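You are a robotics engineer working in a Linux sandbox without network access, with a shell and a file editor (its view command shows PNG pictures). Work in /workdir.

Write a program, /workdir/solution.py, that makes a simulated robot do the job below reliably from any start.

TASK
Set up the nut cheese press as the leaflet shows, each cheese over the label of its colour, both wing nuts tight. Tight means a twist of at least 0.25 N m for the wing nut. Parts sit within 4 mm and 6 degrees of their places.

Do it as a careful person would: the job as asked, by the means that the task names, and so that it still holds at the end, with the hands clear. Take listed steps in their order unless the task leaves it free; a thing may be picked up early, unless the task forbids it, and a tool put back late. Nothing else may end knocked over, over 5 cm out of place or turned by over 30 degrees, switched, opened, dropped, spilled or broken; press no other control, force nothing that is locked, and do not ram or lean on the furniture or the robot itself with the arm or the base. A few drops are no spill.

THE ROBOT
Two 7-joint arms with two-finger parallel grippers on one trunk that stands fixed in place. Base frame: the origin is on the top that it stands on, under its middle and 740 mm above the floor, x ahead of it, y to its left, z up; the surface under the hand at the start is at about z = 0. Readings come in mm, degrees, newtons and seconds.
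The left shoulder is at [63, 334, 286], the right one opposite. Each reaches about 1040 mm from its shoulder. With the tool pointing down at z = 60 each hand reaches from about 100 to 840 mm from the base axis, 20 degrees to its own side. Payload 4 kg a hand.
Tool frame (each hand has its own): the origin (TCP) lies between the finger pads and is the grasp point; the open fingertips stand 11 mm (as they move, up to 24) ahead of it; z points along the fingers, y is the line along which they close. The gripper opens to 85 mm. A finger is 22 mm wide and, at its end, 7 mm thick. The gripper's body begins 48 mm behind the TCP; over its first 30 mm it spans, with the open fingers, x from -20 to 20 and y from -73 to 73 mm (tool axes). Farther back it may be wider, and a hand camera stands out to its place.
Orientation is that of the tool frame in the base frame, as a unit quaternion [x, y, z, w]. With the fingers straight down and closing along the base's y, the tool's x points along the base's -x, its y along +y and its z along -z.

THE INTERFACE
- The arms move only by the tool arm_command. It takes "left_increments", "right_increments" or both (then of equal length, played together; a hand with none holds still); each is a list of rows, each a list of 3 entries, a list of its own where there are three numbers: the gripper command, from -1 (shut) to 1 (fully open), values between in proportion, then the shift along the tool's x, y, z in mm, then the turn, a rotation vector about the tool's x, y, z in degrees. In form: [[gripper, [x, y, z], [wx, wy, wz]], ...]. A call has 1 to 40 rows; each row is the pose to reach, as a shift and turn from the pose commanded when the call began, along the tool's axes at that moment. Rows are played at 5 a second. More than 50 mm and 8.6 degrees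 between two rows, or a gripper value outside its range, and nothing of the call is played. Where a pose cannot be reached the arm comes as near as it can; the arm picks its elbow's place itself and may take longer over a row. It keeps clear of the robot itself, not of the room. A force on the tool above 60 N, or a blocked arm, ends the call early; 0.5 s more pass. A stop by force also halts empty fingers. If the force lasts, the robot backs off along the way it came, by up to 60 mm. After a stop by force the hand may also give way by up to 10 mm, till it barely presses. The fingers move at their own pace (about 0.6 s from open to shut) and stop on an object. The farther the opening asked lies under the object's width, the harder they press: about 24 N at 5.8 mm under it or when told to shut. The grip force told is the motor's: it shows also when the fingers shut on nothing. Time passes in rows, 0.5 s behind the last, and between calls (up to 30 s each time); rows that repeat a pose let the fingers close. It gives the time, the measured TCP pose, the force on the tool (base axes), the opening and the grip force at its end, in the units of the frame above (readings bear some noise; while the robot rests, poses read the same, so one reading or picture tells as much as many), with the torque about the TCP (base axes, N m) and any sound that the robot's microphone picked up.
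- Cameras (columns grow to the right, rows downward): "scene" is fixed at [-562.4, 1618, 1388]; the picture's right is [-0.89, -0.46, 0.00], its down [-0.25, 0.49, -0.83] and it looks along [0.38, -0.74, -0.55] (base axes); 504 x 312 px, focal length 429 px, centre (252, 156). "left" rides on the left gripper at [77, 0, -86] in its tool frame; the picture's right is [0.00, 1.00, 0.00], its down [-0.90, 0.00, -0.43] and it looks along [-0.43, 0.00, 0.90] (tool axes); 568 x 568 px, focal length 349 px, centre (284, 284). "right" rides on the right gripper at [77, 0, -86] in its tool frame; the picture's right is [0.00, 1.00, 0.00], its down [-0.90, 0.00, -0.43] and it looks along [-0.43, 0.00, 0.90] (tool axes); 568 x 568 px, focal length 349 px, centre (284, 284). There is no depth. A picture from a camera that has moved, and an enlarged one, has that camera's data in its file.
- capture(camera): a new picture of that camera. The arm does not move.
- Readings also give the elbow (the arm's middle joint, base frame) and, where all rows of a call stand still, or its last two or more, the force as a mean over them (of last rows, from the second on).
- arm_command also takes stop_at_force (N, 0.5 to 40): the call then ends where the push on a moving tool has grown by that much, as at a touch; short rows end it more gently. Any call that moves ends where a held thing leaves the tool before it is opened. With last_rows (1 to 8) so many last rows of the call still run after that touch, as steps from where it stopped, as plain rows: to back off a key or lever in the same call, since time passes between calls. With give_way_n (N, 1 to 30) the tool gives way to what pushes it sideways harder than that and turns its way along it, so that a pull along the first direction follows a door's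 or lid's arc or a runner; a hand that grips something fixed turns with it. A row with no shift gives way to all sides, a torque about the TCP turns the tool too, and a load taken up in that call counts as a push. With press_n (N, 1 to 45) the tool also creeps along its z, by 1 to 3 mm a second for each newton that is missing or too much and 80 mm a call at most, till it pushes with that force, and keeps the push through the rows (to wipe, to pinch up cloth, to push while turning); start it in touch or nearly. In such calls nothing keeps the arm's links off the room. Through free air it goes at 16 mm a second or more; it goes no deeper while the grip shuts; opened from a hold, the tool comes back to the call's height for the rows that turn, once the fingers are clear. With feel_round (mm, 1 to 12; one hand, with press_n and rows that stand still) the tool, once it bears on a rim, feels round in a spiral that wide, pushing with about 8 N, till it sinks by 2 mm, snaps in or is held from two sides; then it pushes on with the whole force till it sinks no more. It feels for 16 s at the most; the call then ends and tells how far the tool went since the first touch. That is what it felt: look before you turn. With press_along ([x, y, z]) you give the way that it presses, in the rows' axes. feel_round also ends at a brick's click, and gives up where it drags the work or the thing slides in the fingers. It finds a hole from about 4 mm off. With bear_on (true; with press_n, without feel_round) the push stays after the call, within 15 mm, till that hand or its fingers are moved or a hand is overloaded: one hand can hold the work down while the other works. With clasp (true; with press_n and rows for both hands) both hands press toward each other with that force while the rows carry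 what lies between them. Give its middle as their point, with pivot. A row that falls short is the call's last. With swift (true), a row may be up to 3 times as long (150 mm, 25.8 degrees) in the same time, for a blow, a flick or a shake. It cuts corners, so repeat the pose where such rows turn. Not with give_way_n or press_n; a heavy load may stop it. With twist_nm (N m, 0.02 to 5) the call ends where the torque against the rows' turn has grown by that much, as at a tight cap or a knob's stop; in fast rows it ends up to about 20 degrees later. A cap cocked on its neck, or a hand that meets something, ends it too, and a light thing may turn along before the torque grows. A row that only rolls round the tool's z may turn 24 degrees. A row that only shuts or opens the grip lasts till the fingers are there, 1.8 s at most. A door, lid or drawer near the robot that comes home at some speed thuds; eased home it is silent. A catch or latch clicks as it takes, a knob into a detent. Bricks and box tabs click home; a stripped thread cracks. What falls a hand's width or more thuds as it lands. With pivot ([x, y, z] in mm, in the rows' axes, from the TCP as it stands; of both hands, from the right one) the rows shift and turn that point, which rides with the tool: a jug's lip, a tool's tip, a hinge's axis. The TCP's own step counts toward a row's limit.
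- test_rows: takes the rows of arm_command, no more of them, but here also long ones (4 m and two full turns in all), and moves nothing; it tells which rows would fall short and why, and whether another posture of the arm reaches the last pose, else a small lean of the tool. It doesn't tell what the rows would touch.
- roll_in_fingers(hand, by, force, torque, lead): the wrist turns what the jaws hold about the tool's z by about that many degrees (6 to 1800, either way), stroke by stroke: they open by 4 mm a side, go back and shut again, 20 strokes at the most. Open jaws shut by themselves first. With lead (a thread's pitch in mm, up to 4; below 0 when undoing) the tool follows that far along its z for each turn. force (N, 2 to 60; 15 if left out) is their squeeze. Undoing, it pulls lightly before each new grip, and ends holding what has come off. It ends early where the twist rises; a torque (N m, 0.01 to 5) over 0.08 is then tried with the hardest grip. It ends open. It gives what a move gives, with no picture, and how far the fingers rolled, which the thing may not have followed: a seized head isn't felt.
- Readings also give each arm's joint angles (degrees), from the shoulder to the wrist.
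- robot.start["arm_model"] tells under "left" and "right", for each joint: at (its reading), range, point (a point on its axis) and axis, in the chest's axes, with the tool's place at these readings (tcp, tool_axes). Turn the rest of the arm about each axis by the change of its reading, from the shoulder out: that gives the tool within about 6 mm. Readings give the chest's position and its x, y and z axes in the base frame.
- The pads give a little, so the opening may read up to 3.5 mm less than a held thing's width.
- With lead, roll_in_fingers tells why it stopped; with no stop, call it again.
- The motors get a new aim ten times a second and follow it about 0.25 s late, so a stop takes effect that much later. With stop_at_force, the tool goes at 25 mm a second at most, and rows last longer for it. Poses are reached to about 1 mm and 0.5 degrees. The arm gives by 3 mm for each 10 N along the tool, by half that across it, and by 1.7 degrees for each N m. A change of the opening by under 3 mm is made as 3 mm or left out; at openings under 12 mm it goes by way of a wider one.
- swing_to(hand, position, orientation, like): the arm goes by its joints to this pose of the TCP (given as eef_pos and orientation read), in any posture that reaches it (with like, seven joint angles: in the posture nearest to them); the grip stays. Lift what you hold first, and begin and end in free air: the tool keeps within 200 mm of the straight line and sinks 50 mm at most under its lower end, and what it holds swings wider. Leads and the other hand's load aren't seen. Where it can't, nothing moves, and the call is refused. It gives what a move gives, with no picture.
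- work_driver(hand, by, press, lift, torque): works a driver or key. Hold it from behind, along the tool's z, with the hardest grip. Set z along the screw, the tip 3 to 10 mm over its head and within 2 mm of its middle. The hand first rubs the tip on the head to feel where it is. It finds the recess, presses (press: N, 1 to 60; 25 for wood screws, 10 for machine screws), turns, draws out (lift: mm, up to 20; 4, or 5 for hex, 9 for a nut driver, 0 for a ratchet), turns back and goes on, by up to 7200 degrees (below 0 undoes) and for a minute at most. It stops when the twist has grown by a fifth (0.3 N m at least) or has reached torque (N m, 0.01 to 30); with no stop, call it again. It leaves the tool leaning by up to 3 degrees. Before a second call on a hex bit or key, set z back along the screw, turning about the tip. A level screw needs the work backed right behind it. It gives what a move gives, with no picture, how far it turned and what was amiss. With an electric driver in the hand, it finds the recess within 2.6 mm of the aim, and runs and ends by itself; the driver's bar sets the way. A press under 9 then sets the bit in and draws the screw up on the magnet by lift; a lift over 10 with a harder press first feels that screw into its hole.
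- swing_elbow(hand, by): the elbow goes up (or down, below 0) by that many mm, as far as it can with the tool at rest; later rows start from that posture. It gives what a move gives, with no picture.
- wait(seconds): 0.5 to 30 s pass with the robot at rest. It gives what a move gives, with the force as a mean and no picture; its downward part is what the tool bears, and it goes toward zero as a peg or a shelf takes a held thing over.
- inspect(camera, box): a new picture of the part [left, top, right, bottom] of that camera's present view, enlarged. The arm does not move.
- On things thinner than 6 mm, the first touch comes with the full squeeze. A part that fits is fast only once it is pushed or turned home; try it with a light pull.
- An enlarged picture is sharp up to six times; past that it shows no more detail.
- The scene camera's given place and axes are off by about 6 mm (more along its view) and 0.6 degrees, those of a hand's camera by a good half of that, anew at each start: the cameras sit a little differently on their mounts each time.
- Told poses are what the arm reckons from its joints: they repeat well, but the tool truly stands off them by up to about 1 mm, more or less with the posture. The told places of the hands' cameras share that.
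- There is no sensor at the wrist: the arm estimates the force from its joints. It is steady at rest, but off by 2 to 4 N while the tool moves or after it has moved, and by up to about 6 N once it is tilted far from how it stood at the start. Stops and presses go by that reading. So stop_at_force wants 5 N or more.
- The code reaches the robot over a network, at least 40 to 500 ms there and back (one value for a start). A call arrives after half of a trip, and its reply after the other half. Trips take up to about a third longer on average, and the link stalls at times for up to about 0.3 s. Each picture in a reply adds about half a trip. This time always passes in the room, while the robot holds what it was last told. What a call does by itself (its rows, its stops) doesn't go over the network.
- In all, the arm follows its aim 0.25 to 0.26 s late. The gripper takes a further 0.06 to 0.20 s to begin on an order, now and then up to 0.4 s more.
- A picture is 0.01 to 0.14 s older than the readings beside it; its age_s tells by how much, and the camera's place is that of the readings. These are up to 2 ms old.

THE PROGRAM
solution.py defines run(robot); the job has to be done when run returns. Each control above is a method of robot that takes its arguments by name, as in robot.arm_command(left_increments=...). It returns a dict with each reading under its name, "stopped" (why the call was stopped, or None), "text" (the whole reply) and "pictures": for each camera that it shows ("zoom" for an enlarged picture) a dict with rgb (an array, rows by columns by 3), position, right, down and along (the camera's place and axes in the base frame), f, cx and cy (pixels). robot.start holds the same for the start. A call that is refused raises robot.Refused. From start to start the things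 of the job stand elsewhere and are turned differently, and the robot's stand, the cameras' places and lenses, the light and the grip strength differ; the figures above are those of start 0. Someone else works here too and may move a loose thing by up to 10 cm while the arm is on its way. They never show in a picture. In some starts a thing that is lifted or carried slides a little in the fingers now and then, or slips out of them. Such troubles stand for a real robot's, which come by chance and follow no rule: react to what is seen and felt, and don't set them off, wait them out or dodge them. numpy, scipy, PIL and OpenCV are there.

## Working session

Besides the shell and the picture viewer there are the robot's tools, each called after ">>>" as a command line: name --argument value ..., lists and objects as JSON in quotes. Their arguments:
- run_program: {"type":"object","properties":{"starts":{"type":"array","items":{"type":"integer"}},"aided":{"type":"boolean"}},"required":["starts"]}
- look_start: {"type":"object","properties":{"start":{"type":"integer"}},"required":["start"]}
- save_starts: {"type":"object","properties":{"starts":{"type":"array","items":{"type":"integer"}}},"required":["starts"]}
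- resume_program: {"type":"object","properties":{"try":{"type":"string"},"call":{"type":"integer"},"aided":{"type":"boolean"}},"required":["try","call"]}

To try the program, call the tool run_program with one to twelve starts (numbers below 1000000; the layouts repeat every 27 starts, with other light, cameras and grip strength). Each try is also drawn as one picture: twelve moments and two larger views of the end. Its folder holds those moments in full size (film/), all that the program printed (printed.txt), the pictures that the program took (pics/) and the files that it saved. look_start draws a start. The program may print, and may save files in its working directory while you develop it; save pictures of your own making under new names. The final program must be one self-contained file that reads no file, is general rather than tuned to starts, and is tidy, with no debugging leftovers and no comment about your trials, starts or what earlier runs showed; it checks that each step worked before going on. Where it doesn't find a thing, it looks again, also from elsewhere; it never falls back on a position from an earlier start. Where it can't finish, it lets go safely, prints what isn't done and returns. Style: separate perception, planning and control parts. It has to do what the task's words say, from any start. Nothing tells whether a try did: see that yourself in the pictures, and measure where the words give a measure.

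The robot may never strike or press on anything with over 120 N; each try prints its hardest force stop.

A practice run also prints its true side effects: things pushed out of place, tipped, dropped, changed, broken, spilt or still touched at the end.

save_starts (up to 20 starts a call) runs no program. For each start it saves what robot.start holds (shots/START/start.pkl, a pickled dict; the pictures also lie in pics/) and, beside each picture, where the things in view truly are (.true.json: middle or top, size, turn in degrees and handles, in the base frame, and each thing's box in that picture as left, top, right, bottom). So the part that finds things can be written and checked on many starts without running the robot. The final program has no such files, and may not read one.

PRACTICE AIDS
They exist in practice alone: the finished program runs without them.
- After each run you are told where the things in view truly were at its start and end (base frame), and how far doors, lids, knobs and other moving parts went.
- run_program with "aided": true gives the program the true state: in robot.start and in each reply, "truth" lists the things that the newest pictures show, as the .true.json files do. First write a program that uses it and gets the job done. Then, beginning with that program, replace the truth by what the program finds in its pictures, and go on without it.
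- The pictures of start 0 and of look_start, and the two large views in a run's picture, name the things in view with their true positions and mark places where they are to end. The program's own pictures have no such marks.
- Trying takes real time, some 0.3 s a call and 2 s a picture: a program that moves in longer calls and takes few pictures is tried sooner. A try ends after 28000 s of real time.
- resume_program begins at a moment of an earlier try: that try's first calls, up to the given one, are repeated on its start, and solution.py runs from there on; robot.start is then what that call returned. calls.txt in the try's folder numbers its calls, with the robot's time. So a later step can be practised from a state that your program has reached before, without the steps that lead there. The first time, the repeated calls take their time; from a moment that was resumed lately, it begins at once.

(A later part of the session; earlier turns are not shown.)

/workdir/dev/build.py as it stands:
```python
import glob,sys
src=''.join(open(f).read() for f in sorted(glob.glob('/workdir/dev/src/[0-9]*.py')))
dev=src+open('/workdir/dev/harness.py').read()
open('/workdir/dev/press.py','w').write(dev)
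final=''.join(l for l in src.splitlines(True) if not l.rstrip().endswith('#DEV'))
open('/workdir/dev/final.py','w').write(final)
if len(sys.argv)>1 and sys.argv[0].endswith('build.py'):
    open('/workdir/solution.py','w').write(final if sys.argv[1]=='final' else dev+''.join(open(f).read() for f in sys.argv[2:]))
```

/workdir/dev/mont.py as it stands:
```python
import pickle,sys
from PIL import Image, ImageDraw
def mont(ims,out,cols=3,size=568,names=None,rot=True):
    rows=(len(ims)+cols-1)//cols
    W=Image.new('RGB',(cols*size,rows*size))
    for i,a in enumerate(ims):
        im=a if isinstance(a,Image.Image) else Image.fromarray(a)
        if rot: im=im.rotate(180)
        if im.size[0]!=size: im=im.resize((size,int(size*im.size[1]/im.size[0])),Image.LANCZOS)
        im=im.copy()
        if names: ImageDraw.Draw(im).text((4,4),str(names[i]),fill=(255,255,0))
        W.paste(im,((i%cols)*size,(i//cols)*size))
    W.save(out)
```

```bash
cd /workdir; cat dev/src/5_planning.py; grep -v "peak\| find \|[0-9] fallen " runs/039_start118/log.txt | sed -n 14,60p | cut -c1-220
```

```text
# ====================================================================================== planning

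SHOULDERS = {'left': np.array([60.0, 330.0, 286.0]), 'right': np.array([60.0, -330.0, 286.0])}
UPPER_ARM, FOREARM, WRIST = 420.0, 314.0, 309.5
DOWNWARD = rigid(turn=(0, 180, 0))
CLEARANCE = 17.0
MARGINS = (1.5, 4.5, 7.5, 13.5)

# How a part is held: its width there; the openings to come down with, to let go with and to ask for when squeezing;
# and, best first, the heights of the fingertips on it and the tool's offsets along it, pitches, rolls and depths.
# `aside` moves the hold off the part's axis and `spin` turns it round that; `ease` is the lean from which the part
# still falls upright.
Grip = collections.namedtuple(
    'Grip', 'width approach release squeeze tips offsets pitches rolls depths aside spin ease',
    defaults=[(0,), (0,), (0,), (0,), 0, 0, 0])
PITCHES = (0, 6, -6, 12, -12, 18)
GRIPS = {
    PAN: Grip(76, 85, 85, 69, (5.5, 10), (0, 12, -12), PITCHES[:3]),
    PLATE: Grip(44.6, 56, 50, 40, (8.6,)),
    MOULD: Grip(53, 66, 60, 48, (20, 28), pitches=PITCHES),
    CHEESE: Grip(43.5, 58, 50, 40.3, (7.5, 12), pitches=PITCHES),
    PLUNGER: Grip(22, 36, 32, 17.5, (15.5, 20.5), pitches=PITCHES),
    BAR: Grip(32, 50, 44, 0, (2.5, 7), (-34, -24, 0)),      # off its middle, so that the camera sees a hole
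    SPRING: Grip(16.4, 30, 26, 12.5, (6, 14), pitches=PITCHES[:5]),
    NUT: Grip(17.6, 34, 52, 0, (2.2,)),
}
# A part with little room round it is taken in any way that does for moving it to a free place.
STEEP, ASKEW = (0, 12, -12, 24, -24, 36, -36), (0, 12, -12)
CRAMPED_GRIPS = {
    PAN: [Grip(76, 85, 85, 69, (5.5, 10, 13), (0, 20, -20, 40, -40), ASKEW),
          Grip(4, 14, 14, 0, (9.5,), (0, 20, -20, 40, -40), ASKEW, (-5,), aside=36)],       # by a wall
    PLATE: [Grip(44.6, 52, 50, 40, (8.6,), (0, 8, -8), ASKEW),
            Grip(54, 62, 62, 49, (2, 4), (0, 8, -8), ASKEW, ASKEW)],       # by its rim
    MOULD: [Grip(53, 62, 62, 48, (20, 30, 40), (0, 8, -8), STEEP, ASKEW)],
    CHEESE: [Grip(43.5, 52, 52, 40.3, (7.5, 12, 17), (0, 8, -8), STEEP, ASKEW)],
    PLUNGER: [Grip(22, 30, 30, 17.5, (15.5, 24, 32), (0, 7, -7), STEEP, ASKEW)],
    BAR: [Grip(32, 41, 41, 0, (2.5, 7, 10), (0, 30, -30, 55, -55), STEEP[:5], ASKEW)],
    SPRING: [Grip(16.4, 25, 25, 12.5, (6, 14, 22), (0, 7, -7), STEEP, ASKEW)],
    NUT: [Grip(17.6, 26, 26, 0, (2.2, 6), (0, 6, -6), STEEP[:5], ASKEW),
          Grip(5, 18, 18, 0, (13,), (12, -12), STEEP[:5])],      # by a wing
}
# One that has tipped over is taken across its widest place and at a slant, so that the wrist can stand it up.
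SLANTS = tuple(sign * pitch for pitch in range(45, 136, 9) for sign in (1, -1))
TIPPED_GRIPS = {
    PLATE: Grip(54, 66, 66, 49, (-6,), pitches=SLANTS, depths=(6, 2), ease=60),
    MOULD: Grip(53, 68, 66, 48, (14,), pitches=SLANTS, depths=(6,), ease=33),
    CHEESE: Grip(43.5, 58, 56, 40.3, (3,), pitches=SLANTS, depths=(6,), ease=42),
    PLUNGER: Grip(45, 60, 58, 40, (-4,), pitches=SLANTS, depths=(5,), ease=42),
    SPRING: Grip(16.4, 32, 26, 12.5, (5,), pitches=SLANTS, depths=(5, 2, -1), ease=15),
    NUT: Grip(41.5, 54, 54, 36, (7,), pitches=SLANTS, depths=(8, 6, 4, 1), spin=90, ease=30),
}
# One that lies alongside something is taken by its ends.
END_GRIPS = {
    MOULD: Grip(47.5, 60, 58, 43, (24,), (0, 8, -8), rolls=(90,), depths=(5, 1)),
    CHEESE: Grip(24, 38, 36, 21, (12,), (0, 8, -8), rolls=(90,), depths=(5, 1)),
    PLUNGER: Grip(39.6, 52, 50, 35, (20,), (0, 8, -8), rolls=(90,), depths=(5, 1)),
    SPRING: Grip(29, 41, 39, 26, (14.7,), (0, 5, -5, 9, -9), rolls=(90,), depths=(5, 1, -3)),
    NUT: Grip(17.2, 32, 32, 13, (8.6,), (0, 4, -4), rolls=(90,), depths=(6, 3)),
}


def hand_pose(stance):
    """The tool's pose for a stance: x, y, z, yaw, and the lean as a turn about x and y."""
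    return rigid(stance[:3], (*stance[4:], 0)) @ rigid(turn=stance[3] * UP) @ DOWNWARD


def wrist_from_shoulder(pose, side):
    return pose[:3, 3] - WRIST * pose[:3, 2] - SHOULDERS[side]


def stance_of(pose, side):
    """The stance for a pose, its yaw counted within the one turn that the last joint can make."""
    lean = unit(np.cross(pose[:3, 2], UP)) * (180 - lean_of(pose))
    yaw = bearing((rigid(turn=-lean) @ pose @ DOWNWARD)[:3, 0])
    azimuth = bearing(wrist_from_shoulder(pose, side))
    return np.array([*pose[:3, 3], azimuth + (yaw - azimuth) % 360, *lean[:2]])


def wrist_turn(pose, side):
    """The tool's yaw as the last joint sees it, from 0 to 360."""
    return stance_of(pose, side)[3] - bearing(wrist_from_shoulder(pose, side))


def within_reach(pose, side, spare=0):
    """Whether the arm reaches the pose clear of the other, with its elbow up and in front, its wrist bent
    downward (else it may flip over), and the wrist's joints well within range."""
    wrist = wrist_from_shoulder(pose, side)
    distance = np.linalg.norm(wrist)
    if not 260 + spare < distance < 715 - spare or abs(wrist[1]) > 570:
        return False
    elevation = (np.arcsin(wrist[2] / distance)
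                 + np.arccos((UPPER_ARM ** 2 + distance ** 2 - FOREARM ** 2) / (2 * UPPER_ARM * distance)))
    elbow = UPPER_ARM * np.array([*np.cos(elevation) * unit(wrist[:2]), np.sin(elevation)])
    forearm = unit(wrist - elbow)
    bend = np.cross(unit(np.cross(UP, wrist)), forearm) @ pose[:3, 2]
    x, y, z = forearm @ pose[:3, :3]
    return (np.degrees(elevation) < 92 - spare and bend > 0.19 and np.degrees(np.arccos(z)) < 114 - spare
            and max(abs(bearing((x, y))), abs(wrist_turn(pose, side) - 180)) < 165 - 2 * spare)


def swivel_of(elbow, pose, side):
    """The angle by which the elbow stands out of the upright plane through shoulder and wrist."""
    axis = unit(wrist_from_shoulder(pose, side))
    across = unit(np.cross(UP, axis))
    elbow = elbow - SHOULDERS[side]
    return bearing((elbow @ np.cross(axis, across), elbow @ across))


@functools.lru_cache(maxsize=None)
def hand_points(opening):
    """The points of the hand's skin that can meet something from above."""
    points = hand_shape(opening).skin
    points = points[np.argsort(-points[:, 2])]
    _, lowest = np.unique(np.round(points / (3, 3, 12)), axis=0, return_index=True)
    return points[lowest]


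def crowding(terrain, points):
    """A cost for coming straight down to the points: it grows as they near things, and is endless at a touch."""
    if terrain.rise(points, MARGINS[0]) > 0.5:
        return np.inf
    return sum(weight * np.clip(terrain.rise(points, margin), 0, 25)
               for margin, weight in zip(MARGINS[1:], (1.5, 0.6, 0.2)))


def holds(grip):
    """The ways to hold a part, as poses of the tool in the part's frame, each with its cost."""
    choices = grid(grip.tips, grip.offsets, grip.pitches, grip.rolls, grip.depths)
    costs = np.abs(np.abs(choices) - np.abs(choices[0])) @ (0.5, 0.5, 0.15, 1, 2)
    for (tips, offset, pitch, roll, depth), cost in zip(choices, costs):
        place = rigid((offset, grip.aside, tips + 11 * np.sin(np.radians(abs(pitch)))), (roll, pitch, 0))
        yield rigid(turn=grip.spin * UP) @ place @ DOWNWARD @ rigid((depth - fingertip(grip.width)) * UP), cost


def options(terrain, side, pose, hold, openings, spin):
    """The tool poses that give this hold on a part at this pose, at each step of `spin` round its axis,
    as (cost, yaw, tool pose)."""
    points = np.vstack([hand_points(round(opening)) for opening in openings])
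    tools = [pose @ rigid(turn=turn * UP) @ hold for turn in np.arange(0, 360, spin)]
    found = [(crowding(terrain, apply(tool, points)) + 0.1 * (180 - lean_of(tool)), stance_of(tool, side)[3], tool)
             for tool in tools
             if lean_of(tool) > 115 and within_reach(tool, side, 6) and within_reach(shifted(tool, 70 * UP), side, 6)]
    return [option for option in found if option[0] < np.inf]


def release_options(terrain, side, shape, grip, destination, hold):
    """As `options`, for letting go; it counts against a pose if the hand can come to it only from high above."""
    def climb(tool):
        points = apply(tool, hand_points(round(grip.width))) + 20 * UP
        return min(max(0, *(terrain.rise(points + (way * x, 0, 0), 4.5) for x in (20, 40, 60))) for way in (1, -1))

    if shape is NUT and destination[2, 3] > BAR_SEAT:
        terrain = ROOM
    if grip.ease:
        lean = rigid(turn=unit(np.cross(UP, hold[:3, 2])) * np.clip(160 - lean_of(hold), 0, grip.ease))
        hold = shifted(lean, -apply(lean, shape.skin)[:, 2].min() * UP) @ hold
    spin = 15 if grip.ease else shape.symmetry or 15
    return [(cost + 0.15 * climb(tool), yaw, tool)
            for cost, yaw, tool in options(terrain, side, destination, hold, (grip.width, grip.release), spin)]


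def plan_grasp(terrain, side, part, grip, destinations, yaw):
    """The tool pose at which to take the part so that it can be let go at one of the destinations, or None."""
    best, spin = (np.inf, None), 15 if tipped(part) else part.shape.symmetry or 15
    for hold, effort in sorted(holds(grip), key=lambda option: option[1]):
        if effort >= best[0]:
            break
        grasps = options(terrain, side, part.pose, hold, (grip.width, grip.approach), spin)
        releases = (release_options(terrain, side, part.shape, grip, destination, hold) for destination in destinations)
        for release_cost, release_yaw, _ in grasps and next(filter(None, releases), []):
            for cost, grasp_yaw, tool in grasps:
                total = effort + cost + release_cost + 0.02 * (abs(grasp_yaw - yaw) + abs(release_yaw - grasp_yaw))
                if total < best[0]:
                    best = total, tool
    log('grasp', part.name, best[0], best[1] is not None and stance_of(best[1], side))  #DEV
    return best[1]


def plan_release(terrain, side, shape, grip, destination, hold, yaw):
    """The tool pose at which to let go of a part that is held in this way; None if there is none."""
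    return min(release_options(terrain, side, shape, grip, destination, hold),
               key=lambda option: option[0] + 0.02 * abs(option[1] - yaw), default=[None])[-1]


def free_spots(terrain, part, apart=35):
    """Some upright poses for the part on level places with room round them, the roomy and near ones first."""
    detour = {50: 0, 30: 100, 13.5: 1000}       # by room round the part: how much farther it is worth going for more
    choices = sorted(itertools.product(detour, grid(np.arange(198, 500, 12), np.arange(-500, 420, 12))),
                     key=lambda choice: detour[choice[0]] + np.linalg.norm(choice[1] - part.middle[:2]))
    outline, spots = apply(rigid(turn=90 * UP), part.shape.skin) * (1, 1, 0), []
    for margin, place in choices:
        points = outline + (*place, 0)
        floor = terrain.heights[terrain.cells(points)].min()
        if (len(spots) < 10 and floor <= TRAY_FLOOR and terrain.rise(points, margin) < floor + 0.5
                and all(np.linalg.norm(place - spot[:2, 3]) > apart for spot in spots)):
            spots.append(rigid((*place, floor), 90 * UP))
    return spots


def makeshifts(scene, side, part):
    """Yield ways to move a part to a free place, the best first: its pose, a grip, and the poses to leave it in.

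    One that has tipped over is stood up, on either end if they are alike.  Where the wrist cannot do that,
    it is first laid down in a direction in which it can.
    """
    shape, pose, terrain = part.shape, part.pose, scene.terrain(part)
    spots = free_spots(scene.terrain(), part, 70 if tipped(part) else 35)
    if not tipped(part):
        for grip in (GRIPS[shape], *CRAMPED_GRIPS[shape]):
            yield pose, grip, spots
    elif shape in TIPPED_GRIPS:
        grip = TIPPED_GRIPS[shape]
        if shape in (MOULD, CHEESE, SPRING):
            yield pose @ rigid(2 * shape.middle, (180, 0, 0)), grip, spots
        yield pose, grip, spots
        lies = [spot @ rigid(turn=yaw * UP) @ shape.rests[1] for spot in spots for yaw in range(0, 360, 30)]
        handy = (lie for lie in lies if plan_grasp(terrain, side, Thing('', shape, lie), grip, spots, 180) is not None)
        handy = list(itertools.islice(handy, 15))
        yield pose, grip._replace(ease=0), handy
        if shape in END_GRIPS:
            yield pose, END_GRIPS[shape], handy + lies


def between(corners, shift, turn, ease=0):
    """Stances along the corners, at most `shift` and `turn` apart; with `ease` closer at the bends and ends."""
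    corners = np.array(corners)
    steps = np.diff(corners, axis=0)
    turn /= 1 + np.abs(corners[:, 4:]).max() / 200
    lengths = np.maximum(np.linalg.norm(steps[:, :3], axis=1) / shift, np.linalg.norm(steps[:, 3:], axis=1) / turn)
    bends = np.linalg.norm(np.diff(np.pad(unit(steps[:, :3]), ((1, 1), (0, 0))), axis=0), axis=1)
    marks = np.concatenate([[0], np.cumsum(lengths + ease * (bends[:-1] + bends[1:]) / 2)])
    places = np.linspace(0, marks[-1], max(1, int(np.ceil(marks[-1]))) + 1)[1:]
    return np.column_stack([np.interp(places, marks, values) for values in corners.T])


def clear_heights(terrain, stances, points, lowest, narrows):
    """Heights at which the points pass over the terrain at each of the stances, with one hump at the most.

    The margin at the sides shrinks toward both ends, over as many stances as `narrows` says.
    """
    index = np.arange(len(stances))
    margins = np.array(MARGINS)[np.digitize(np.minimum(index, index[::-1]), (1, 2, narrows))]
    heights = [stance[2] + CLEARANCE + terrain.rise(apply(hand_pose(stance), points), margin)
               for stance, margin in zip(stances, margins)]
    heights = np.maximum(heights, lowest)
    heights[[0, -1]] = np.maximum(heights, stances[:, 2])[[0, -1]]
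    heights = (heights - 25 * np.maximum(np.abs(index - index[:, None]) - 1, 0)).max(1)
    return np.minimum(np.maximum.accumulate(heights), np.maximum.accumulate(heights[::-1])[::-1])


def detours(first, last):
    """Corners of ways from one stance to another: the straight one, and those by a lane nearer or farther out,
    on which the hand has done its turning when it leaves the lane."""
    yield np.array([first, last])
    if np.linalg.norm((last - first)[:2]) > 100:
        for x, *parts in grid(np.arange(200, 490, 40), (0, 0.25, 0.5), (0.55, 0.8, 1)):
            plan = np.array([first[:2], *[(x, first[1] + part * (last - first)[1]) for part in parts], last[:2]])
            done = np.concatenate([[0], np.cumsum(np.linalg.norm(np.diff(plan, axis=0), axis=1))])
            yield np.hstack([plan, first[2:] + np.outer(np.minimum(done / done[2], 1), (last - first)[2:])])


def plan_route(terrain, side, start, goal, points, loaded):
    """Tool poses from start to goal, round or over what is in the way.  A load is kept low, in case it should fall.

    `points` are those of the hand and its load, in the tool frame.
    """
    first, last = stance_of(start, side), stance_of(goal, side)
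    lowest = (min if loaded else max)(first[2], last[2])
    least, route, pace = np.inf, [], 45
    ways = list(detours(first, last)) if np.linalg.norm((last - first)[[0, 1, 3, 4, 5]]) > 5 else []
    for narrows, risk, step in ((3, 0, 45), (9, 100, 28))[:1 + loaded]:
        for corners in ways:
            cost = risk + np.linalg.norm(np.diff(corners[:, :2], axis=0), axis=1).sum()
            if cost + 20 > least:
                continue
            stances = np.vstack([first, between(corners * (1, 1, 0, 1, 1, 1), 12, 5)])
            stances[1:, 2], stances[-1, 2] = lowest, last[2]
            stances[:, 2] = clear_heights(terrain, stances, points, lowest, narrows)
            cost += 2 * (stances[:, 2].max() - lowest) + 0.2 * loaded * (stances[:, 2] - lowest).sum()
            if cost + 20 < least:
                cost += 300 * sum(not within_reach(hand_pose(stance), side) for stance in stances[::2])
            if cost + 20 < least:
                least, route, pace = cost, stances, step
    path = [first]
    for stance in (*route, last):
        if np.abs(stance - path[-1]).max() > 0.1 or (stance is last and len(path) == 1):
            path += list(between([path[-1], stance], 15, 8))
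    return [hand_pose(stance) for stance in between(path, pace, 8, ease=0.7)]


def viewpoints(terrain, side, point, height, yaw):
    """Two tool poses from which the camera looks down on the point from different sides."""
    poses = [hand_pose([*point[:2] - 25 * np.array([np.cos(np.radians(turn)), np.sin(np.radians(turn))]),
                        height, turn, 0, lean])
             for lean in (0, 12, -12) for turn in range(0, 360, 30)]
    poses = [shifted(pose, max(0, 20 + terrain.rise(apply(pose, hand_points(85)), 13.5)) * UP) for pose in poses]
    poses = [pose for pose in poses if within_reach(pose, side, 3)]
    chosen = []
    for away in (0, 120)[:len(poses)]:
        chosen.append(min(poses, key=lambda pose: abs(abs(stance_of(pose, side)[3] - yaw) - away)
                          - 2 * lean_of(pose) + pose[2, 3]))
        yaw = stance_of(chosen[-1], side)[3]
    return chosen
#18 labels [[-0.15  0.44] [ 0.01  0.12] [ 0.46  0.48]] ([0.41 0.66] [-0.03  0.1 ] [-0.13  0.47])
#18 ===== drip pan
#18 grasp drip pan 3.22 [452.83 304.12  25.13 270.98   6.     0.1 ]
#19    l t=52.0 n=5 [453.4 303.5 131.6 270.8   6.1   0.4] e [ 0.57 -0.62 -0.81] [ 0.1  0.4 -0.2] w 85.20 0.20 F [-2.2  0.8 -1.9] Tz 0.02 sw -17 q7 -82 
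#20 follow drip pan 0.81 [452.91 305.63   4.  ] [ 0.11 -0.    0.  ]  90.96
#21    l t=53.7 n=2 [452.1 304.7  51.2 271.2   6.    0.4] e [-0.26 -0.03 -0.74] [-0.   0.3  0.1] w 85.20 0.00 F [-2.8 -0.6  0.3] Tz 0.18 sw -17 q7 -76 
#22    l t=55.5 n=6 [453.3 303.8  25.  271.2   5.8   0.2] e [ 0.1  -0.34 -0.87] [-0.2  0.1  0.1] w 85.20 0.10 F [-0.5 -0.1 -0.1] Tz -0.13 sw -17 q7 -75 stop_at_force
#23    l t=57.1 n=1 [453.  303.9  25.1 271.2   5.8   0.2] e [-0.2  -0.24 -0.77] [-0.2  0.1  0.1] w 76.00 33.20 F [-1.8  1.2  0.9] Tz 0.02 sw -17 q7 -75 
#24    l t=65.1 n=24 [376.5 -36.7  63.5 269.3   6.2  -0.4] e [ 3.91 -1.02  2.2 ] [ 0.4 -0.5 -1.6] w 76.40 33.40 F [ 4.4 -1.  -0.1] Tz -0.78 sw -22 q7 -120 
#25 elbow -9.65
#26 held drip pan 0.57 [30.74 -0.02  2.91] [-1.12 -1.31 -0.12] 
#26 follow slab 0.47 [377.12 -33.24   0.  ] [4.58 0.71 0.  ]  89.39
#27    l t=77.5 n=2 [373.6 -65.9  47.6 271.2   5.6   0.3] e [-3.09  0.22 -1.82] [-0.7  0.5  1.5] w 76.40 33.90 F [-0.2  1.5 -0.7] Tz -0.10 sw -10 q7 -136 
#27 entry [ 4.12 -0.05 -7.6 ] -1.46
#28    l t=79.0 n=4 [378.1 -66.3  45.1 271.2   5.7   0.3] e [ 0.38 -0.35  7.1 ] [ 0.2  0.  -0. ] w 76.00 33.20 F [-0.6  1.8 -1.9] Tz 0.04 sw -10 q7 -135 stop_at_force stopped in row 4 (left hand): the force on the tool c
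#28 seat drip pan [-0.38  0.29 -7.19] [-0.6  1.8 -1.9]
#29 held drip pan 0.63 [ 0.34  0.08 -0.14] [-0.    0.39  0.01] 
#30    r t=84.3 n=7 [ 419.9 -379.7  230.5  199.9   -0.1    0.3] e [-0.1  0.3  0.5] [-0.1  0.3 -0.1] w 85.20 0.00 F [-0.4  1.  -0.2] Tz -0.20 sw 0 q7 29 
#31    l t=85.4 n=2 [377.3 -65.8  61.1 270.1   5.3   1.2] e [ 0.11  0.17 -0.32] [ 0.3 -0.   0.4] w 76.00 33.30 F [-1.2 -1.  -2.6] Tz 0.20 sw -9 q7 -134 
#32 held drip pan 0.64 [ 0.11 -0.11 -0.17] [-0.    0.08  0.  ] 
#32 follow slab 0.45 [373.81 -32.9    0.  ] [-3.31  0.34  0.  ]  89.42
#33    l t=90.4 n=1 [374.3 -64.9  48.6 269.6   5.2   1.1] e [ 0.22  1.11 -0.76] [ 0.3 -0.1  0.2] w 76.00 33.30 F [-0.8  0.3 -2.6] Tz 0.09 sw -10 q7 -133 
#33 entry [-0.41 -0.91 -8.71] 0.14
#34    l t=91.9 n=4 [373.8 -66.5  45.6 269.7   5.4   0.9] e [0.12 0.43 6.96] [ 0.5 -0.3  0.3] w 76.00 33.70 F [ 0.  -1.4 -1. ] Tz 0.16 sw -10 q7 -134 stop_at_force stopped in row 4 (left hand): the force on the tool chan
#34 seat drip pan [ 0.04  0.6  -7.85] [ 0.  -1.4 -1. ]
#35 held drip pan 0.65 [-0.01  0.16 -0.36] [-0.    0.08  0.  ] 
#36    l t=112.4 n=2 [373.4 -61.4  44.2 269.4   5.    0.6] e [-0.28  5.53 -1.4 ] [ 0.1 -0.6  0. ] w 76.00 32.90 F [-2.7  0.3  4.6] Tz 0.06 sw -10 q7 -132 press_n press_along feel_round the left tool went since the first 
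#37    l t=113.5 n=2 [373.  -64.4  56.5 270.4   5.3   1.9] e [-0.84  1.32 -4.29] [0.2 0.6 0.7] w 76.00 33.20 F [-2.4  1.  -4.6] Tz 0.10 sw -10 q7 -133 
#38 held drip pan 0.63 [-0.13  0.02 -0.11] [-0.    0.18  0.  ] 
#38 follow slab 0.34 [374.25 -30.2    0.  ] [0.44 2.7  0.  ]  89.91
#38 MISHAP the press is not where it was
#39    l t=129.2 n=32 [258.1  -0.7  41.6  90.2  -5.6  -2.5] e [ 0.43 -1.41  4.21] [-0.3 -1.3 -0.1] w 76.00 33.40 F [-2.5  0.   7.3] Tz 0.21 sw 14 q7 -3 
#40    l t=130.4 n=5 [257.6  -0.6  39.8  90.3  -5.6  -1.9] e [-0.07 -1.31 22.41] [-0.3 -0.6  0. ] w 76.00 33.50 F [-1.6  1.6 -1. ] Tz 0.12 sw 14 q7 -3 stop_at_force stopped in row 3 (left hand): the force on the tool cha
#41    l t=132.0 n=4 [257.6   1.2  94.   90.2  -5.3  -1.7] e [-0.07  0.49 -0.8 ] [-0.  -0.5 -0. ] w 85.20 0.00 F [-1.2  0.7 -0.3] Tz 0.20 sw 17 q7 4 
#42    l t=134.2 n=7 [374.3 -57.9 175.9  89.8  -0.1  -0.1] e [ 0.49  0.   -0.02] [-0.1 -0.1 -0.2] w 85.20 0.10 F [-1.4  2.4 -0.9] Tz 0.05 sw 23 q7 20 
#43 elbow 10.15
#45    l t=139.9 n=16 [395.5 -21.6 176.  210.   -0.3  -0.2] e [ 0.04 -1.2   0.08] [-0.3 -0.2  0. ] w 85.20 0.10 F [-0.7  0.3 -0.1] Tz 0.11 sw -7 q7 -68 
#46 sought slab 0.74 [355.18 -30.42  77.75] 0.00 
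#47    l t=142.5 n=5 [279.2 -20.8 159.1 209.8  -0.2  -0.1] e [-0.53  0.08 -0.28] [-0.2 -0.1 -0.2] w 85.20 0.10 F [-1.4 -0.4  0.4] Tz 0.14 sw -5 q7 -81 
#49    l t=146.8 n=16 [258.2 -58.3 159.2  89.8  -0.1  -0.1] e [ 0.12  0.08 -0.18] [-0.1 -0.1 -0.2] w 85.20 0.00 F [ 0.1 -0.8 -0.1] Tz 0.08 sw 9 q7 18 
#50 check drip pan 0.24 [ 1.57 -1.48  3.7 ] 1.67 
#50 sought drip pan 0.66 [258.17 -34.27  17.88] 16.04 
#51    l t=179.0 n=7 [337.2  83.8 195.1  90.   -0.3   0. ] e [ 0.07 -0.36 -0.4 ] [-0.3  0.   0. ] w 85.20 0.00 F [-2.8 -1.2 -1.1] Tz -0.03 sw 6 q7 43 
#52 rod 0.57 [ 0.23 -0.41  0.  ] [337.36  83.76   0.  ]
#53    l t=181.5 n=6 [ 372.5 -146.4  195.1   90.     0.    -0.2] e [-0.8  -0.96 -0.4 ] [-0.  -0.2  0. ] w 85.20 0.00 F [-2.3  0.5 -1.3] Tz -0.04 sw 11 q7 27 
#54 rod 0.54 [-0.22 -0.13  0.  ] [ 373.08 -145.57    0.  ]
#54 grasp drip pan 3.30 [254.8  -33.56  30.07  88.45  -2.31 -15.47]
```

```bash
cd /workdir; ls runs/039_start118 runs/039_start118/film; cat dev/tools.py; sed -n 20,32p runs/039_start118/calls.txt | cut -c1-250
```

```text
runs/039_start118:
calls.pkl
calls.txt
film
film.png
log.txt
pics
printed.txt
solution.py
states.pkl

runs/039_start118/film:
00_0s.png
01_34s.png
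02_77s.png
03_129s.png
04_207s.png
05_261s.png
06_332s.png
07_418s.png
08_521s.png
09_656s.png
10_811s.png
11_953s.png
import glob, pickle, sys, numpy as np, cv2, os
from scipy.spatial.transform import Rotation as Rot
sys.path.insert(0,'/workdir/dev')
import build
from press import *
import press
from mont import mont
np.set_printoptions(precision=2,suppress=True,linewidth=200)
def toolpose(rep,side):
    T=np.eye(4); T[:3,:3]=Rot.from_quat(rep[side+'_orientation']).as_matrix(); T[:3,3]=rep[side+'_eef_pos']; return T
def side_of(pic,rep): return min(('left','right'),key=lambda s:np.linalg.norm(np.array(rep[s+'_eef_pos'])-pic['position']))
def load(path,mounts=None):
    out={}
    for n,pic,rep in pickle.load(open(path,'rb')):
        s=side_of(pic,rep); v=View(pic,toolpose(rep,s),rep[s+'_grip_width'],mounts[s] if mounts else np.eye(4)); v.side=s; v.rep=rep; out[n]=v
    return out
def draw(view,things,others=(),scale=2,crop=None,hand=False,size=None):
    im=view.rgb.astype(np.uint8); o=np.zeros(2)
    if crop is not None:
        u=view.project(np.asarray(crop[0],float)); h=int(crop[1]/view.pixel_size(crop[0])*view.focal/view.focal); o=np.round(u-h); 
        im=cv2.getRectSubPix(im,(2*h,2*h),tuple((o+h-.5).tolist())); scale=(size or 600)/(2*h)
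    im=cv2.resize(im,None,fx=scale,fy=scale,interpolation=cv2.INTER_CUBIC)
    for t in things:
        P,_=visible_edges(t,view,[x for x in list(things)+list(others) if x is not t])
        for u in (view.project(apply(t.pose,P))-o)*scale-.5: cv2.circle(im,tuple(np.round(u*16).astype(int).tolist()),16,(0,255,0) if t.shape.colour!='cheese' else (255,0,255),-1,cv2.LINE_AA,4)
    if hand:
        for s in view.hand.shape.solids:
            L=apply(view.to_camera,apply(view.hand.pose,s.skin(4))); L=L[L[:,2]>20]
            if len(L)>2: cv2.polylines(im,[cv2.convexHull(((view.to_pixels(L)-o)*scale).astype(np.int32))],True,(255,255,0),1)
    return im
M15={'left':rigid([-0.51,-1.15,0.4],[0.04,-0.32,0.1]),'right':rigid([-0.52,-0.31,5.18],[-0.06,0.23,-0.11])}
KIND={'slab':SLAB,'pan':PAN,'plate':PLATE,'mould':MOULD,'nut cheese':CHEESE,'plunger':PLUNGER,'bar':BAR,'spring':SPRING}
def true_things(truth):
    out=[]
    for t in truth:
        sh=[v for k,v in KIND.items() if k in t['name']]
        if not sh: continue
        z=t['foot_top_z'][0]
        th=Thing(t['name'],sh[0],rigid((*t['centre'][:2],z),(0,0,t['yaw']))); th.true=t; out.append(th)
    return out
MF=(1.5,1.5,4,.3,.3,.3)
import re
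class Run:
    """A recorded try: views by call number."""
    def __init__(s,name):
        s.dir='/workdir/runs/'+name; s.start,s.calls=pickle.load(open(s.dir+'/calls.pkl','rb')); s.log=open(s.dir+'/log.txt').read().split('\n')
        s.mounts={}
        for side,l in zip(('left','right'),[l for l in s.log if ' mount ' in l]):
            a=re.findall(r'\[([^\]]*)\]',l); s.mounts[side]=rigid(*[np.array(x.split(),float) for x in a[:2]])
    def state(s,n):
        for k in range(n-1,-1,-1):
            if 'left_eef_pos' in s.calls[k][2]: return s.calls[k][2]
        return s.start
    def view(s,n):
        name,kw,r=s.calls[n-1]; side=kw['camera']; p=dict(r['pictures'][side]); p['rgb']=cv2.imdecode(p['rgb'],1); st=s.state(n)
        v=View(p,toolpose(st,side),st[side+'_grip_width'],s.mounts.get(side,np.eye(4))); v.side=side; v.truth=r.get('truth'); return v
    def looks(s): return [k+1 for k,c in enumerate(s.calls) if c[0]=='capture']
def _scene(s,n):
    if not hasattr(s,'states'): s.states=pickle.load(open(s.dir+'/states.pkl','rb'))
    st=s.states[n]; sc=Scene()
    def un(p):
        t=Thing(p[0],getattr(press,p[1]),p[2].copy()); t.fit,t.tint=p[3:]; return t
    sc.things=[un(p) for p in st['things']]; sc.fixtures=[un(p) for p in st['fixtures']]; sc.press=[sc.things[k] for k in st['press']]
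    sc.arms=st['arms']; sc.labels=st['labels']
    sc.load=next((sc.things[a['load']] for a in st['arms'].values() if a['load'] is not None),None)
    return sc
Run.scene=_scene
20 52.1 s capture
21 53.7 s arm_command
22 55.5 s arm_command
23 57.1 s arm_command
24 65.1 s arm_command
25 66.6 s swing_elbow
26 66.7 s capture
27 77.5 s arm_command
28 79.0 s arm_command
29 79.1 s capture
30 84.3 s arm_command
31 85.4 s arm_command
32 85.5 s capture
```

```bash
cd /workdir; cat dev/src/4_search.py
```

```text
def overhead(views, xs, ys, height, colour):
    """The views laid on a level plane and summed up, as four maps: the two parts of the edge normal
    at twice its angle, the likeness to the colour, and how many views show the spot."""
    plane = grid(xs, ys, [height]).reshape(len(xs), len(ys), 3)
    maps = np.zeros((4, len(xs), len(ys)), np.float32)
    for view in views:
        pixels = view.project(plane)
        blur = max(0.6, 0.5 * (xs[1] - xs[0]) * view.focal / (view.eye[2] - height))
        rgb = sample(cv2.GaussianBlur(view.rgb, (0, 0), blur), pixels)
        gx, gy = (cv2.Sobel(rgb, -1, 1 - dy, dy, scale=1 / 8) for dy in (1, 0))
        xx, xy, yy = (np.einsum('ijk,ijk->ij', a, b) / 3 for a, b in ((gx, gx), (gx, gy), (gy, gy)))
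        norm = xx + yy + (2 + 0.025 * rgb[..., 1]) ** 2
        shown = cv2.erode(sample(view.clear, pixels), np.ones((3, 3), np.uint8))
        maps += shown * np.array([(xx - yy) / norm, 2 * xy / norm, likeness(sample(view.tints, pixels), colour),
                                  np.ones_like(norm)])
    return maps


def thinned(points, count):
    return points[np.unique(np.linspace(0, len(points) - 1, count).astype(int))]


def search(shape, views, area, rests):
    """Yield likely poses of the shape in one of the `rests` over the area (a pair of corners), the best first."""
    cell = np.clip(shape.radius / 20, 1.25, 4)
    rim = int(np.linalg.norm(shape.skin, axis=1).max() / cell) + 2
    xs, ys = (np.arange(low - rim * cell, high + rim * cell, cell) for low, high in np.transpose(area))
    maps = functools.lru_cache(None)(lambda level: overhead(views, xs, ys, level * 2 * cell, shape.colour))

    def maps_at(point):
        i, j = rim + np.round(point[:2] / cell).astype(int)
        return maps(round(point[2] / 2 / cell))[:, i:i + len(xs) - 2 * rim, j:j + len(ys) - 2 * rim]

    def score(pose, edges):
        flat = unit(edges[:, 3:] @ pose[:2, :3].T)
        weights = evenly(flat)
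        match, cover = 0, 0.4 * float(weights.sum())
        for point, (x, y), weight in zip(apply(pose, edges[:, :3]), flat.tolist(), weights.tolist()):
            cos, sin, _, shown = maps_at(point)
            match, cover = match + weight * (y * y - x * x) * cos - weight * 2 * x * y * sin, cover + weight * shown
        alike, shown = sum(maps_at(point)[2:] for point in apply(pose, thinned(shape.paint, 10)))
        return match / cover * (0.15 + alike / (shown + 2))

    poses, best, which = [], 0, 0
    for rest in rests:
        above = rest[:3, 3] + 1000 * UP
        points, tangents = shape.edges(apply(inverse(rest), above))
        seen = unhidden(apply(rest, points), above, [Thing('', shape, rest)]) & (np.abs(tangents @ rest[2, :3]) < 0.9)
        edges = thinned(np.hstack([points, tangents])[seen], 48)
        period = shape.symmetry if abs(rest[2, 2]) > 0.9 else 360
        for yaw in np.arange(0, period or 1, np.degrees(1.5 * cell / shape.radius)):
            poses.append(rigid(turn=yaw * UP) @ rest)
            scores = score(poses[-1], edges)
            best, which = np.maximum(best, scores), np.where(scores > best, len(poses) - 1, which)
    while best.max() > 0.08:
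        i, j = np.unravel_index(np.argmax(best), best.shape)
        log('   peak', best[i, j], xs[rim + i], ys[rim + j])  #DEV
        yield shifted(poses[which[i, j]], (xs[rim + i], ys[rim + j], 0))
        cv2.circle(best, (int(j), int(i)), int(14 / cell), 0, -1)


def candidates(name, shape, views, area, rests, others, count):
    """The likeliest things of the shape that lie on the free counter, clear of the others."""
    guesses = (Thing(name, shape, pose) for pose in search(shape, views, area, rests))
    return itertools.islice((guess for guess in guesses
                             if on_counter(guess) and not any(overlap(guess, other) for other in others)), count)


def tipped(thing):
    return lean_of(thing.pose) > 35


def unhandy(thing):
    """Whether the thing has to be stood up before it can be put in; a cheese must go into its mould straight."""
    return tipped(thing) or (thing.shape is CHEESE and lean_of(thing.pose) > 8)


def slant_of(thing):
    """By how much the thing leans from the nearest way in which it can rest."""
    return min((lean_of(thing.pose) - lean_of(rest) for rest in thing.shape.rests), key=abs)


def freedom_of(thing):
    """How far a thing that was seen before may be off, as it rests on its support."""
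    shows_turn = thing.shape.symmetry or 20 < lean_of(thing.pose) < 160
    turn = 25 if thing.shape is NUT else 250 / thing.shape.radius
    return leeway((2.5, 2.5, 0), (0, 0, turn if shows_turn else 0))


def settled(guess, views, others, freedom, guesses=None):
    """The guess fitted again and again, as long as its fit grows."""
    best = fitted(guess, views, others, freedom, guesses)
    for _ in range(2):
        if 0.25 < best.fit < 0.6:
            best = max(best, fitted(best, views, others, freedom), key=lambda thing: thing.fit)
    return best


def overlap(thing, other):
    """Whether the two would take up the same room."""
    first, second = sorted((thing, other), key=lambda t: t.shape.radius)
    skin = first.shape.skin[::5]
    local = apply(inverse(second.pose) @ first.pose, np.vstack([skin, (skin + first.shape.middle) / 2]))
    inside = np.all((local > second.shape.low + 3) & (local < second.shape.high - 3), axis=1)
    if second.shape is SLAB:
        inside &= local[:, 2] < 16
    elif not second.shape.symmetry:
        inside &= np.hypot(*local[:, :2].T) < second.shape.radius - 3
    return inside.mean() > 0.1


def same(thing, other):
    """Whether the thing is only the other seen again: in the same place, or a cheese of the same colour."""
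    alike = thing.shape is other.shape is CHEESE and np.linalg.norm(thing.tint - other.tint) < 0.18
    return alike or overlap(thing, other)


def calibrate(views, shapes, area):
    """The camera's true seat on the hand, from views of a tray with three things of each of the shapes."""
    on_tray = [rigid(TRAY_FLOOR * UP)]
    things = [thing for shape in shapes for thing in candidates('', shape, views, area, on_tray, [], 3)]
    refine(things, views, [], leeway((3, 3, 0)), (7, 5, 4, 3, 2, 1.5), leeway((1.5, 1.5, 4), 0.3))
    things = [thing for thing in things if thing.fit > 0.3]
    refine(things, views, [], leeway((1, 1, 0)), (2, 1.5, 1, 1), leeway((0.7, 0.7, 2), 0.15))
    log('mount', views[0].mount[:3, 3], turn_of(views[0].mount), [round(t.fit, 2) for t in things])  #DEV
    return views[0].mount


def read_labels(slab, views, others):
    """The tints of the three labels on the slab's side, in the order of SLOTS; None if they don't show."""
    for side in (-1, 1):
        patches = [apply(slab.pose, grid(slot + np.array([-19, -17, 17, 19]), [52 * side], (9, 12, 15)))
                   for slot in SLOTS]
        tints = [tints_at(patch, views, [slab, *others]) for patch in patches]
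        if min(map(len, tints)) >= 6:
            tints = np.array([np.median(tint, axis=0) for tint in tints])
            if np.ptp(tints, axis=0).max() > 0.25:
                return tints
    return None


def matched(cheeses, labels):
    """The cheeses in the order of the labels that are nearest to their tints."""
    _, order = linear_sum_assignment([[((label - cheese.tint) ** 2).sum() for cheese in cheeses] for label in labels])
    return [cheeses[k] for k in order]


class Terrain:
    """A map of the heights of the things on the counter and of what stands behind and beside them."""
    CELL, CORNER, SIZE = 1.5, np.array([0.0, -780.0]), (540, 1000)

    def __init__(self, things):
        x, y = np.indices(self.SIZE) * self.CELL + self.CORNER[:, None, None]
        leaflet = np.clip((x - 528) * np.tan(np.radians(60)), 0, 280) * ((y > -262) & (y < 200))
        jars = 150 * (np.hypot(x - 665, np.maximum(y + 490, 0)) < 63)
        kitchen_roll, cloth, wall = 240 * (np.hypot(x - 660, y - 370) < 70), 40 * (y < -565), 300 * (x > 720)
        self.heights = np.max([leaflet, jars, kitchen_roll, cloth, wall], axis=0).astype(np.float32)
        for thing in things:
            points = apply(thing.pose, thing.shape.fine_skin)
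            np.maximum.at(self.heights, self.cells(points), points[:, 2])
        self.widened = {}

    def cells(self, points):
        return tuple(np.clip((points[:, :2] - self.CORNER) / self.CELL + 0.5, 0, np.array(self.SIZE) - 1).astype(int).T)

    def rise(self, points, margin):
        """How far the points would have to rise to clear all that stands within `margin` of them."""
        if margin not in self.widened:
            self.widened[margin] = cv2.dilate(self.heights, disc(2 * round(margin / self.CELL) + 1))
        return (self.widened[margin][self.cells(points)] - points[:, 2]).max()


ROOM = Terrain([])


def on_counter(thing):
    """Whether the thing is on the free counter; the leaflet behind it bears drawings of all the parts."""
    return ROOM.rise(np.array([thing.middle * (1, 1, 0)]), 0) < 12


class Scene:
    """What is known of the things on the counter.  `press` lists the slab and the parts that sit on it."""

    def __init__(self):
        self.fixtures, self.things, self.press = [], [], []

    def all(self, shape):
        return [thing for thing in self.things if thing.shape is shape]

    def besides(self, *things):
        return [other for other in self.things if other not in things]

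    def neighbours(self, part):
        """The loose things that stand close enough to the part to hinder the fingers, the nearest first."""
        skin = cKDTree(apply(part.pose, part.shape.skin)[:, :2])
        gaps = {other: skin.query(apply(other.pose, other.shape.skin)[:, :2])[0].min()
                for other in self.besides(part, *self.press)}
        return sorted((other for other in gaps if gaps[other] < 45), key=gaps.get)

    def terrain(self, *without):
        return Terrain(self.fixtures + self.besides(*without))

    def floor_at(self, point):
        on_tray = any(thing.shape is TRAY and thing.contains([[*point[:2], 2]])[0] for thing in self.fixtures)
        return TRAY_FLOOR if on_tray else 0.0

    def add_tray(self, views, area, with_rails):
        for tray in candidates('tray', TRAY, views, area, [np.eye(4)], [], 1):
            tray = settled(tray, views, [], freedom_of(tray))
            log('tray', tray.fit, tray.pose[:3, 3], bearing(tray.pose[:3, 0]))  #DEV
            self.fixtures.append(tray)
            if with_rails:
                facing_away = rigid(tray.pose[:3, 3], wrapped(bearing(tray.pose[:3, 0]), 180) * UP)
                self.fixtures.append(Thing('rails', RAILS, facing_away))

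    def find(self, name, shape, count, views, area, others):
        """Up to `count` things of the shape that stand upright in the area, clear of the others."""
        heights = (4, 12, 20) if shape is BAR else (0,) if shape is SLAB else (TRAY_FLOOR,)
        found = []
        for guess in candidates(name, shape, views, area, [rigid(z * UP) for z in heights], others, count + 5):
            if sum(thing.credit > 0.58 for thing in found) == count:
                break
            if shape is BAR:
                trial = settled(guess, views, others, leeway((4, 4, 4), (18, 4, 2), guess.pose[:3, :3]))
            else:
                guess.pose[2, 3] = self.floor_at(guess.middle)
                trial = settled(guess, views, others, freedom_of(guess))
            log('find', name, trial.fit, trial.pose[:3, 3], turn_of(trial.pose), trial.credit)  #DEV
            rivals = [thing for thing in found if overlap(trial, thing)]
            if trial.credit > max([GOOD_FIT] + [rival.credit for rival in rivals]):
                found = [thing for thing in found if thing not in rivals] + [trial]
        return sorted(found, key=lambda thing: -thing.credit)[:count]

    def at_rest(self, guess, views, others):
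        """The guess fitted as it lies flat on what is under it or, if that fits better, askew.

        It has to fit far better askew if there is nothing for it to lean on.
        """
        terrain, shape = Terrain(self.fixtures + others), guess.shape

        def rise(pose, margin=0):
            return terrain.rise(apply(pose, shape.skin), margin)

        def laid_flat(thing):
            pose = nudged(thing.pose, 0, unit(righting(thing.pose)) * slant_of(thing), shape.middle)
            thing = Thing(thing.name, shape, shifted(pose, rise(pose) * UP))
            return fitted(thing, views, others, freedom_of(thing))

        slants = [(0, 0, -sink, *axis) for axis in ring(18, 0, 6) for sink in (0, 8)]
        askew = settled(guess, views, others, leeway(3, 9), slants)
        flat = max(map(laid_flat, (guess, askew)), key=lambda thing: thing.credit)
        propped = askew.middle[2] + rise(askew.pose) < flat.middle[2] + rise(flat.pose, 4.5) + 1
        supported = -5 < rise(askew.pose) < 12 or askew.credit > 0.6
        log('fallen', guess.name, guess.middle, askew.credit, askew.middle, lean_of(askew.pose), supported, 'flat', flat.credit, flat.middle, propped)  #DEV
        return askew if supported and askew.credit > flat.credit + (0.04 if propped else 0.15) else flat

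    def find_fallen(self, name, shape, views, area, others):
        """A list of the one thing of the shape, if any, that lies in the area: upright, askew or tipped over,
        on the counter or on other things."""
        doubles = [other for other in others if other.shape is shape or {other.shape, shape} == {CHEESE, PLUNGER}]
        tops = {round(apply(part.pose, part.shape.height * UP)[2]) for part in self.press[1:]}
        found = []
        for levels, rest in itertools.product(([2], [12, 23, 32, *tops]), shape.rests):
            guesses = list(candidates(name, shape, views, area, [shifted(rest, z * UP) for z in levels], doubles, 36))
            guesses[2:] = sorted(guesses[2:], key=lambda guess: -fitted(guess, views, others, leeway(3, 9), []).credit)
            for guess in guesses[:4]:
                trial = self.at_rest(guess, views, others)
                if trial.credit > GOOD_FIT and not any(same(trial, double) for double in doubles):
                    found.append(trial)
            if any(thing.credit > 0.65 for thing in found):
                break
        return sorted(found, key=lambda thing: thing.credit)[-1:]

    def discover(self, name, shape, count, views, area, thorough):
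        """Add things of the shape till there are `count`; tell whether there are."""
        if len(self.all(shape)) < count:
            self.things += self.find(name, shape, count - len(self.all(shape)), views, area, self.things)
        for _ in range(thorough * (count - len(self.all(shape)))):
            self.things += self.find_fallen(name, shape, views, area, self.things)
        return len(self.all(shape)) == count

    def move(self, thing, pose):
        """Set a thing's pose; the press moves as a whole, but does not turn with a nut."""
        motion = rigid((pose - thing.pose)[:3, 3]) if thing.shape is NUT else pose @ inverse(thing.pose)
        for other in self.press * (thing in self.press):
            other.pose = motion @ other.pose
        thing.pose = pose

    def follow(self, thing, views, trust=0):
        """Correct the pose of a thing that is about where it was, unless it seems off by less than `trust`;
        tell whether it is there.  One that was leaning may have settled since."""
        others = self.besides(thing)
        if abs(slant_of(thing)) > 4:
            seen = fitted(thing, views, others, leeway((1.5, 1.5, 0.7), 3), [])
            if seen.fit <= GOOD_FIT:
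                seen = self.at_rest(thing, views, others)
        else:
            seen = fitted(thing, views, others, freedom_of(thing))
        log('follow', thing.name, seen.fit, seen.pose[:3, 3], seen.pose[:3, 3] - thing.pose[:3, 3], truth_gap(seen), bearing(seen.pose[:3, 0]))  #DEV
        if seen.fit > GOOD_FIT and np.linalg.norm(seen.middle - thing.middle) >= trust:
            self.move(thing, seen.pose)
        return seen.fit > GOOD_FIT

    def follow_rod(self, view):
        """Correct the place of the nearer rod, with the other kept on its line; tell whether the view shows it."""
        slab = self.press[0]
        place = min(RODS, key=lambda x: np.linalg.norm(apply(slab.pose, (x, 0, 0)) - view.eye))
        rod = Thing('rod', ROD, slab.pose @ rigid((place, 0, 0)))
        seen = fitted(rod, [view], self.besides(slab), leeway((1.5, 1.5, 0)))
        log('rod', seen.fit, (seen.pose - rod.pose)[:3, 3], seen.pose[:3, 3])  #DEV
        if seen.fit > 0.35:
            along, across, _ = apply(inverse(rod.pose), seen.pose[:3, 3])
            turn = np.degrees(across / (2 * place))
            self.move(slab, nudged(slab.pose, along * slab.pose[:3, 0], turn * UP, (-place, 0, 0)))
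        return seen.fit > 0.35

    def in_plain_view(self, thing, pose, view, share):
        """Whether the view would show the thing at this pose from above, with that share of its edges."""
        ghost = Thing(thing.name, thing.shape, pose)
        shown = len(visible_edges(ghost, view, self.besides(thing))[0]) / len(thing.shape.edges(1000 * UP)[0])
        return shown > share and unit(view.eye - ghost.middle)[2] > 0.5

    def strays(self, view):
        """The loose things that the view should show plainly, but doesn't."""
        strays = []
        for thing in self.besides(*self.press):
            others, ghost = self.besides(thing), Thing(thing.name, thing.shape, thing.pose)
            large = thing.shape.radius > 20 * view.pixel_size(thing.middle)
            if large and self.in_plain_view(thing, thing.pose, view, 0.4):
                refine([ghost], [view], others, freedom_of(thing), (4, 2.5, 1.5, 1))
                if ghost.fit < 0.3 and fitted(thing, [view], others, freedom_of(thing)).fit < 0.3:
                    strays.append(thing)
                    log('stray', thing.name, ghost.fit, truth_gap(thing))  #DEV
        return strays

    def seek(self, thing, views, area):
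        """Find a thing anew in the area; tell whether it is there."""
        if thing in self.press:
            found = self.find(thing.name, thing.shape, 1, views, area, self.besides(*self.press))
        else:
            found = self.find_fallen(thing.name, thing.shape, views, area, self.besides(thing))
        for seen in found:
            log('sought', thing.name, seen.fit, seen.middle, lean_of(seen.pose), truth_gap(seen))  #DEV
            turned_round = thing.shape.symmetry and seen.pose[:3, 0] @ thing.pose[:3, 0] < 0
            self.move(thing, seen.pose @ rigid(turn=180 * bool(turned_round) * UP))
        return bool(found)

    def sits(self, part, pose, views):
        """Whether the views show the part at this pose."""
        views = [view for view in views if self.in_plain_view(part, pose, view, 0.28)]
        if not views:
            return False
        seen = fitted(Thing(part.name, part.shape, pose), views, self.besides(part), leeway(1.5, (1.5, 1.5, 1)))
        off = (seen.pose - pose)[:3, 3]
        log('check', part.name, seen.fit, off, lean_of(seen.pose), truth_gap(seen))  #DEV
        return seen.fit > 0.5 and np.hypot(*off[:2]) < 3.5 and abs(off[2]) < 2.8 and lean_of(seen.pose) < 5
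```

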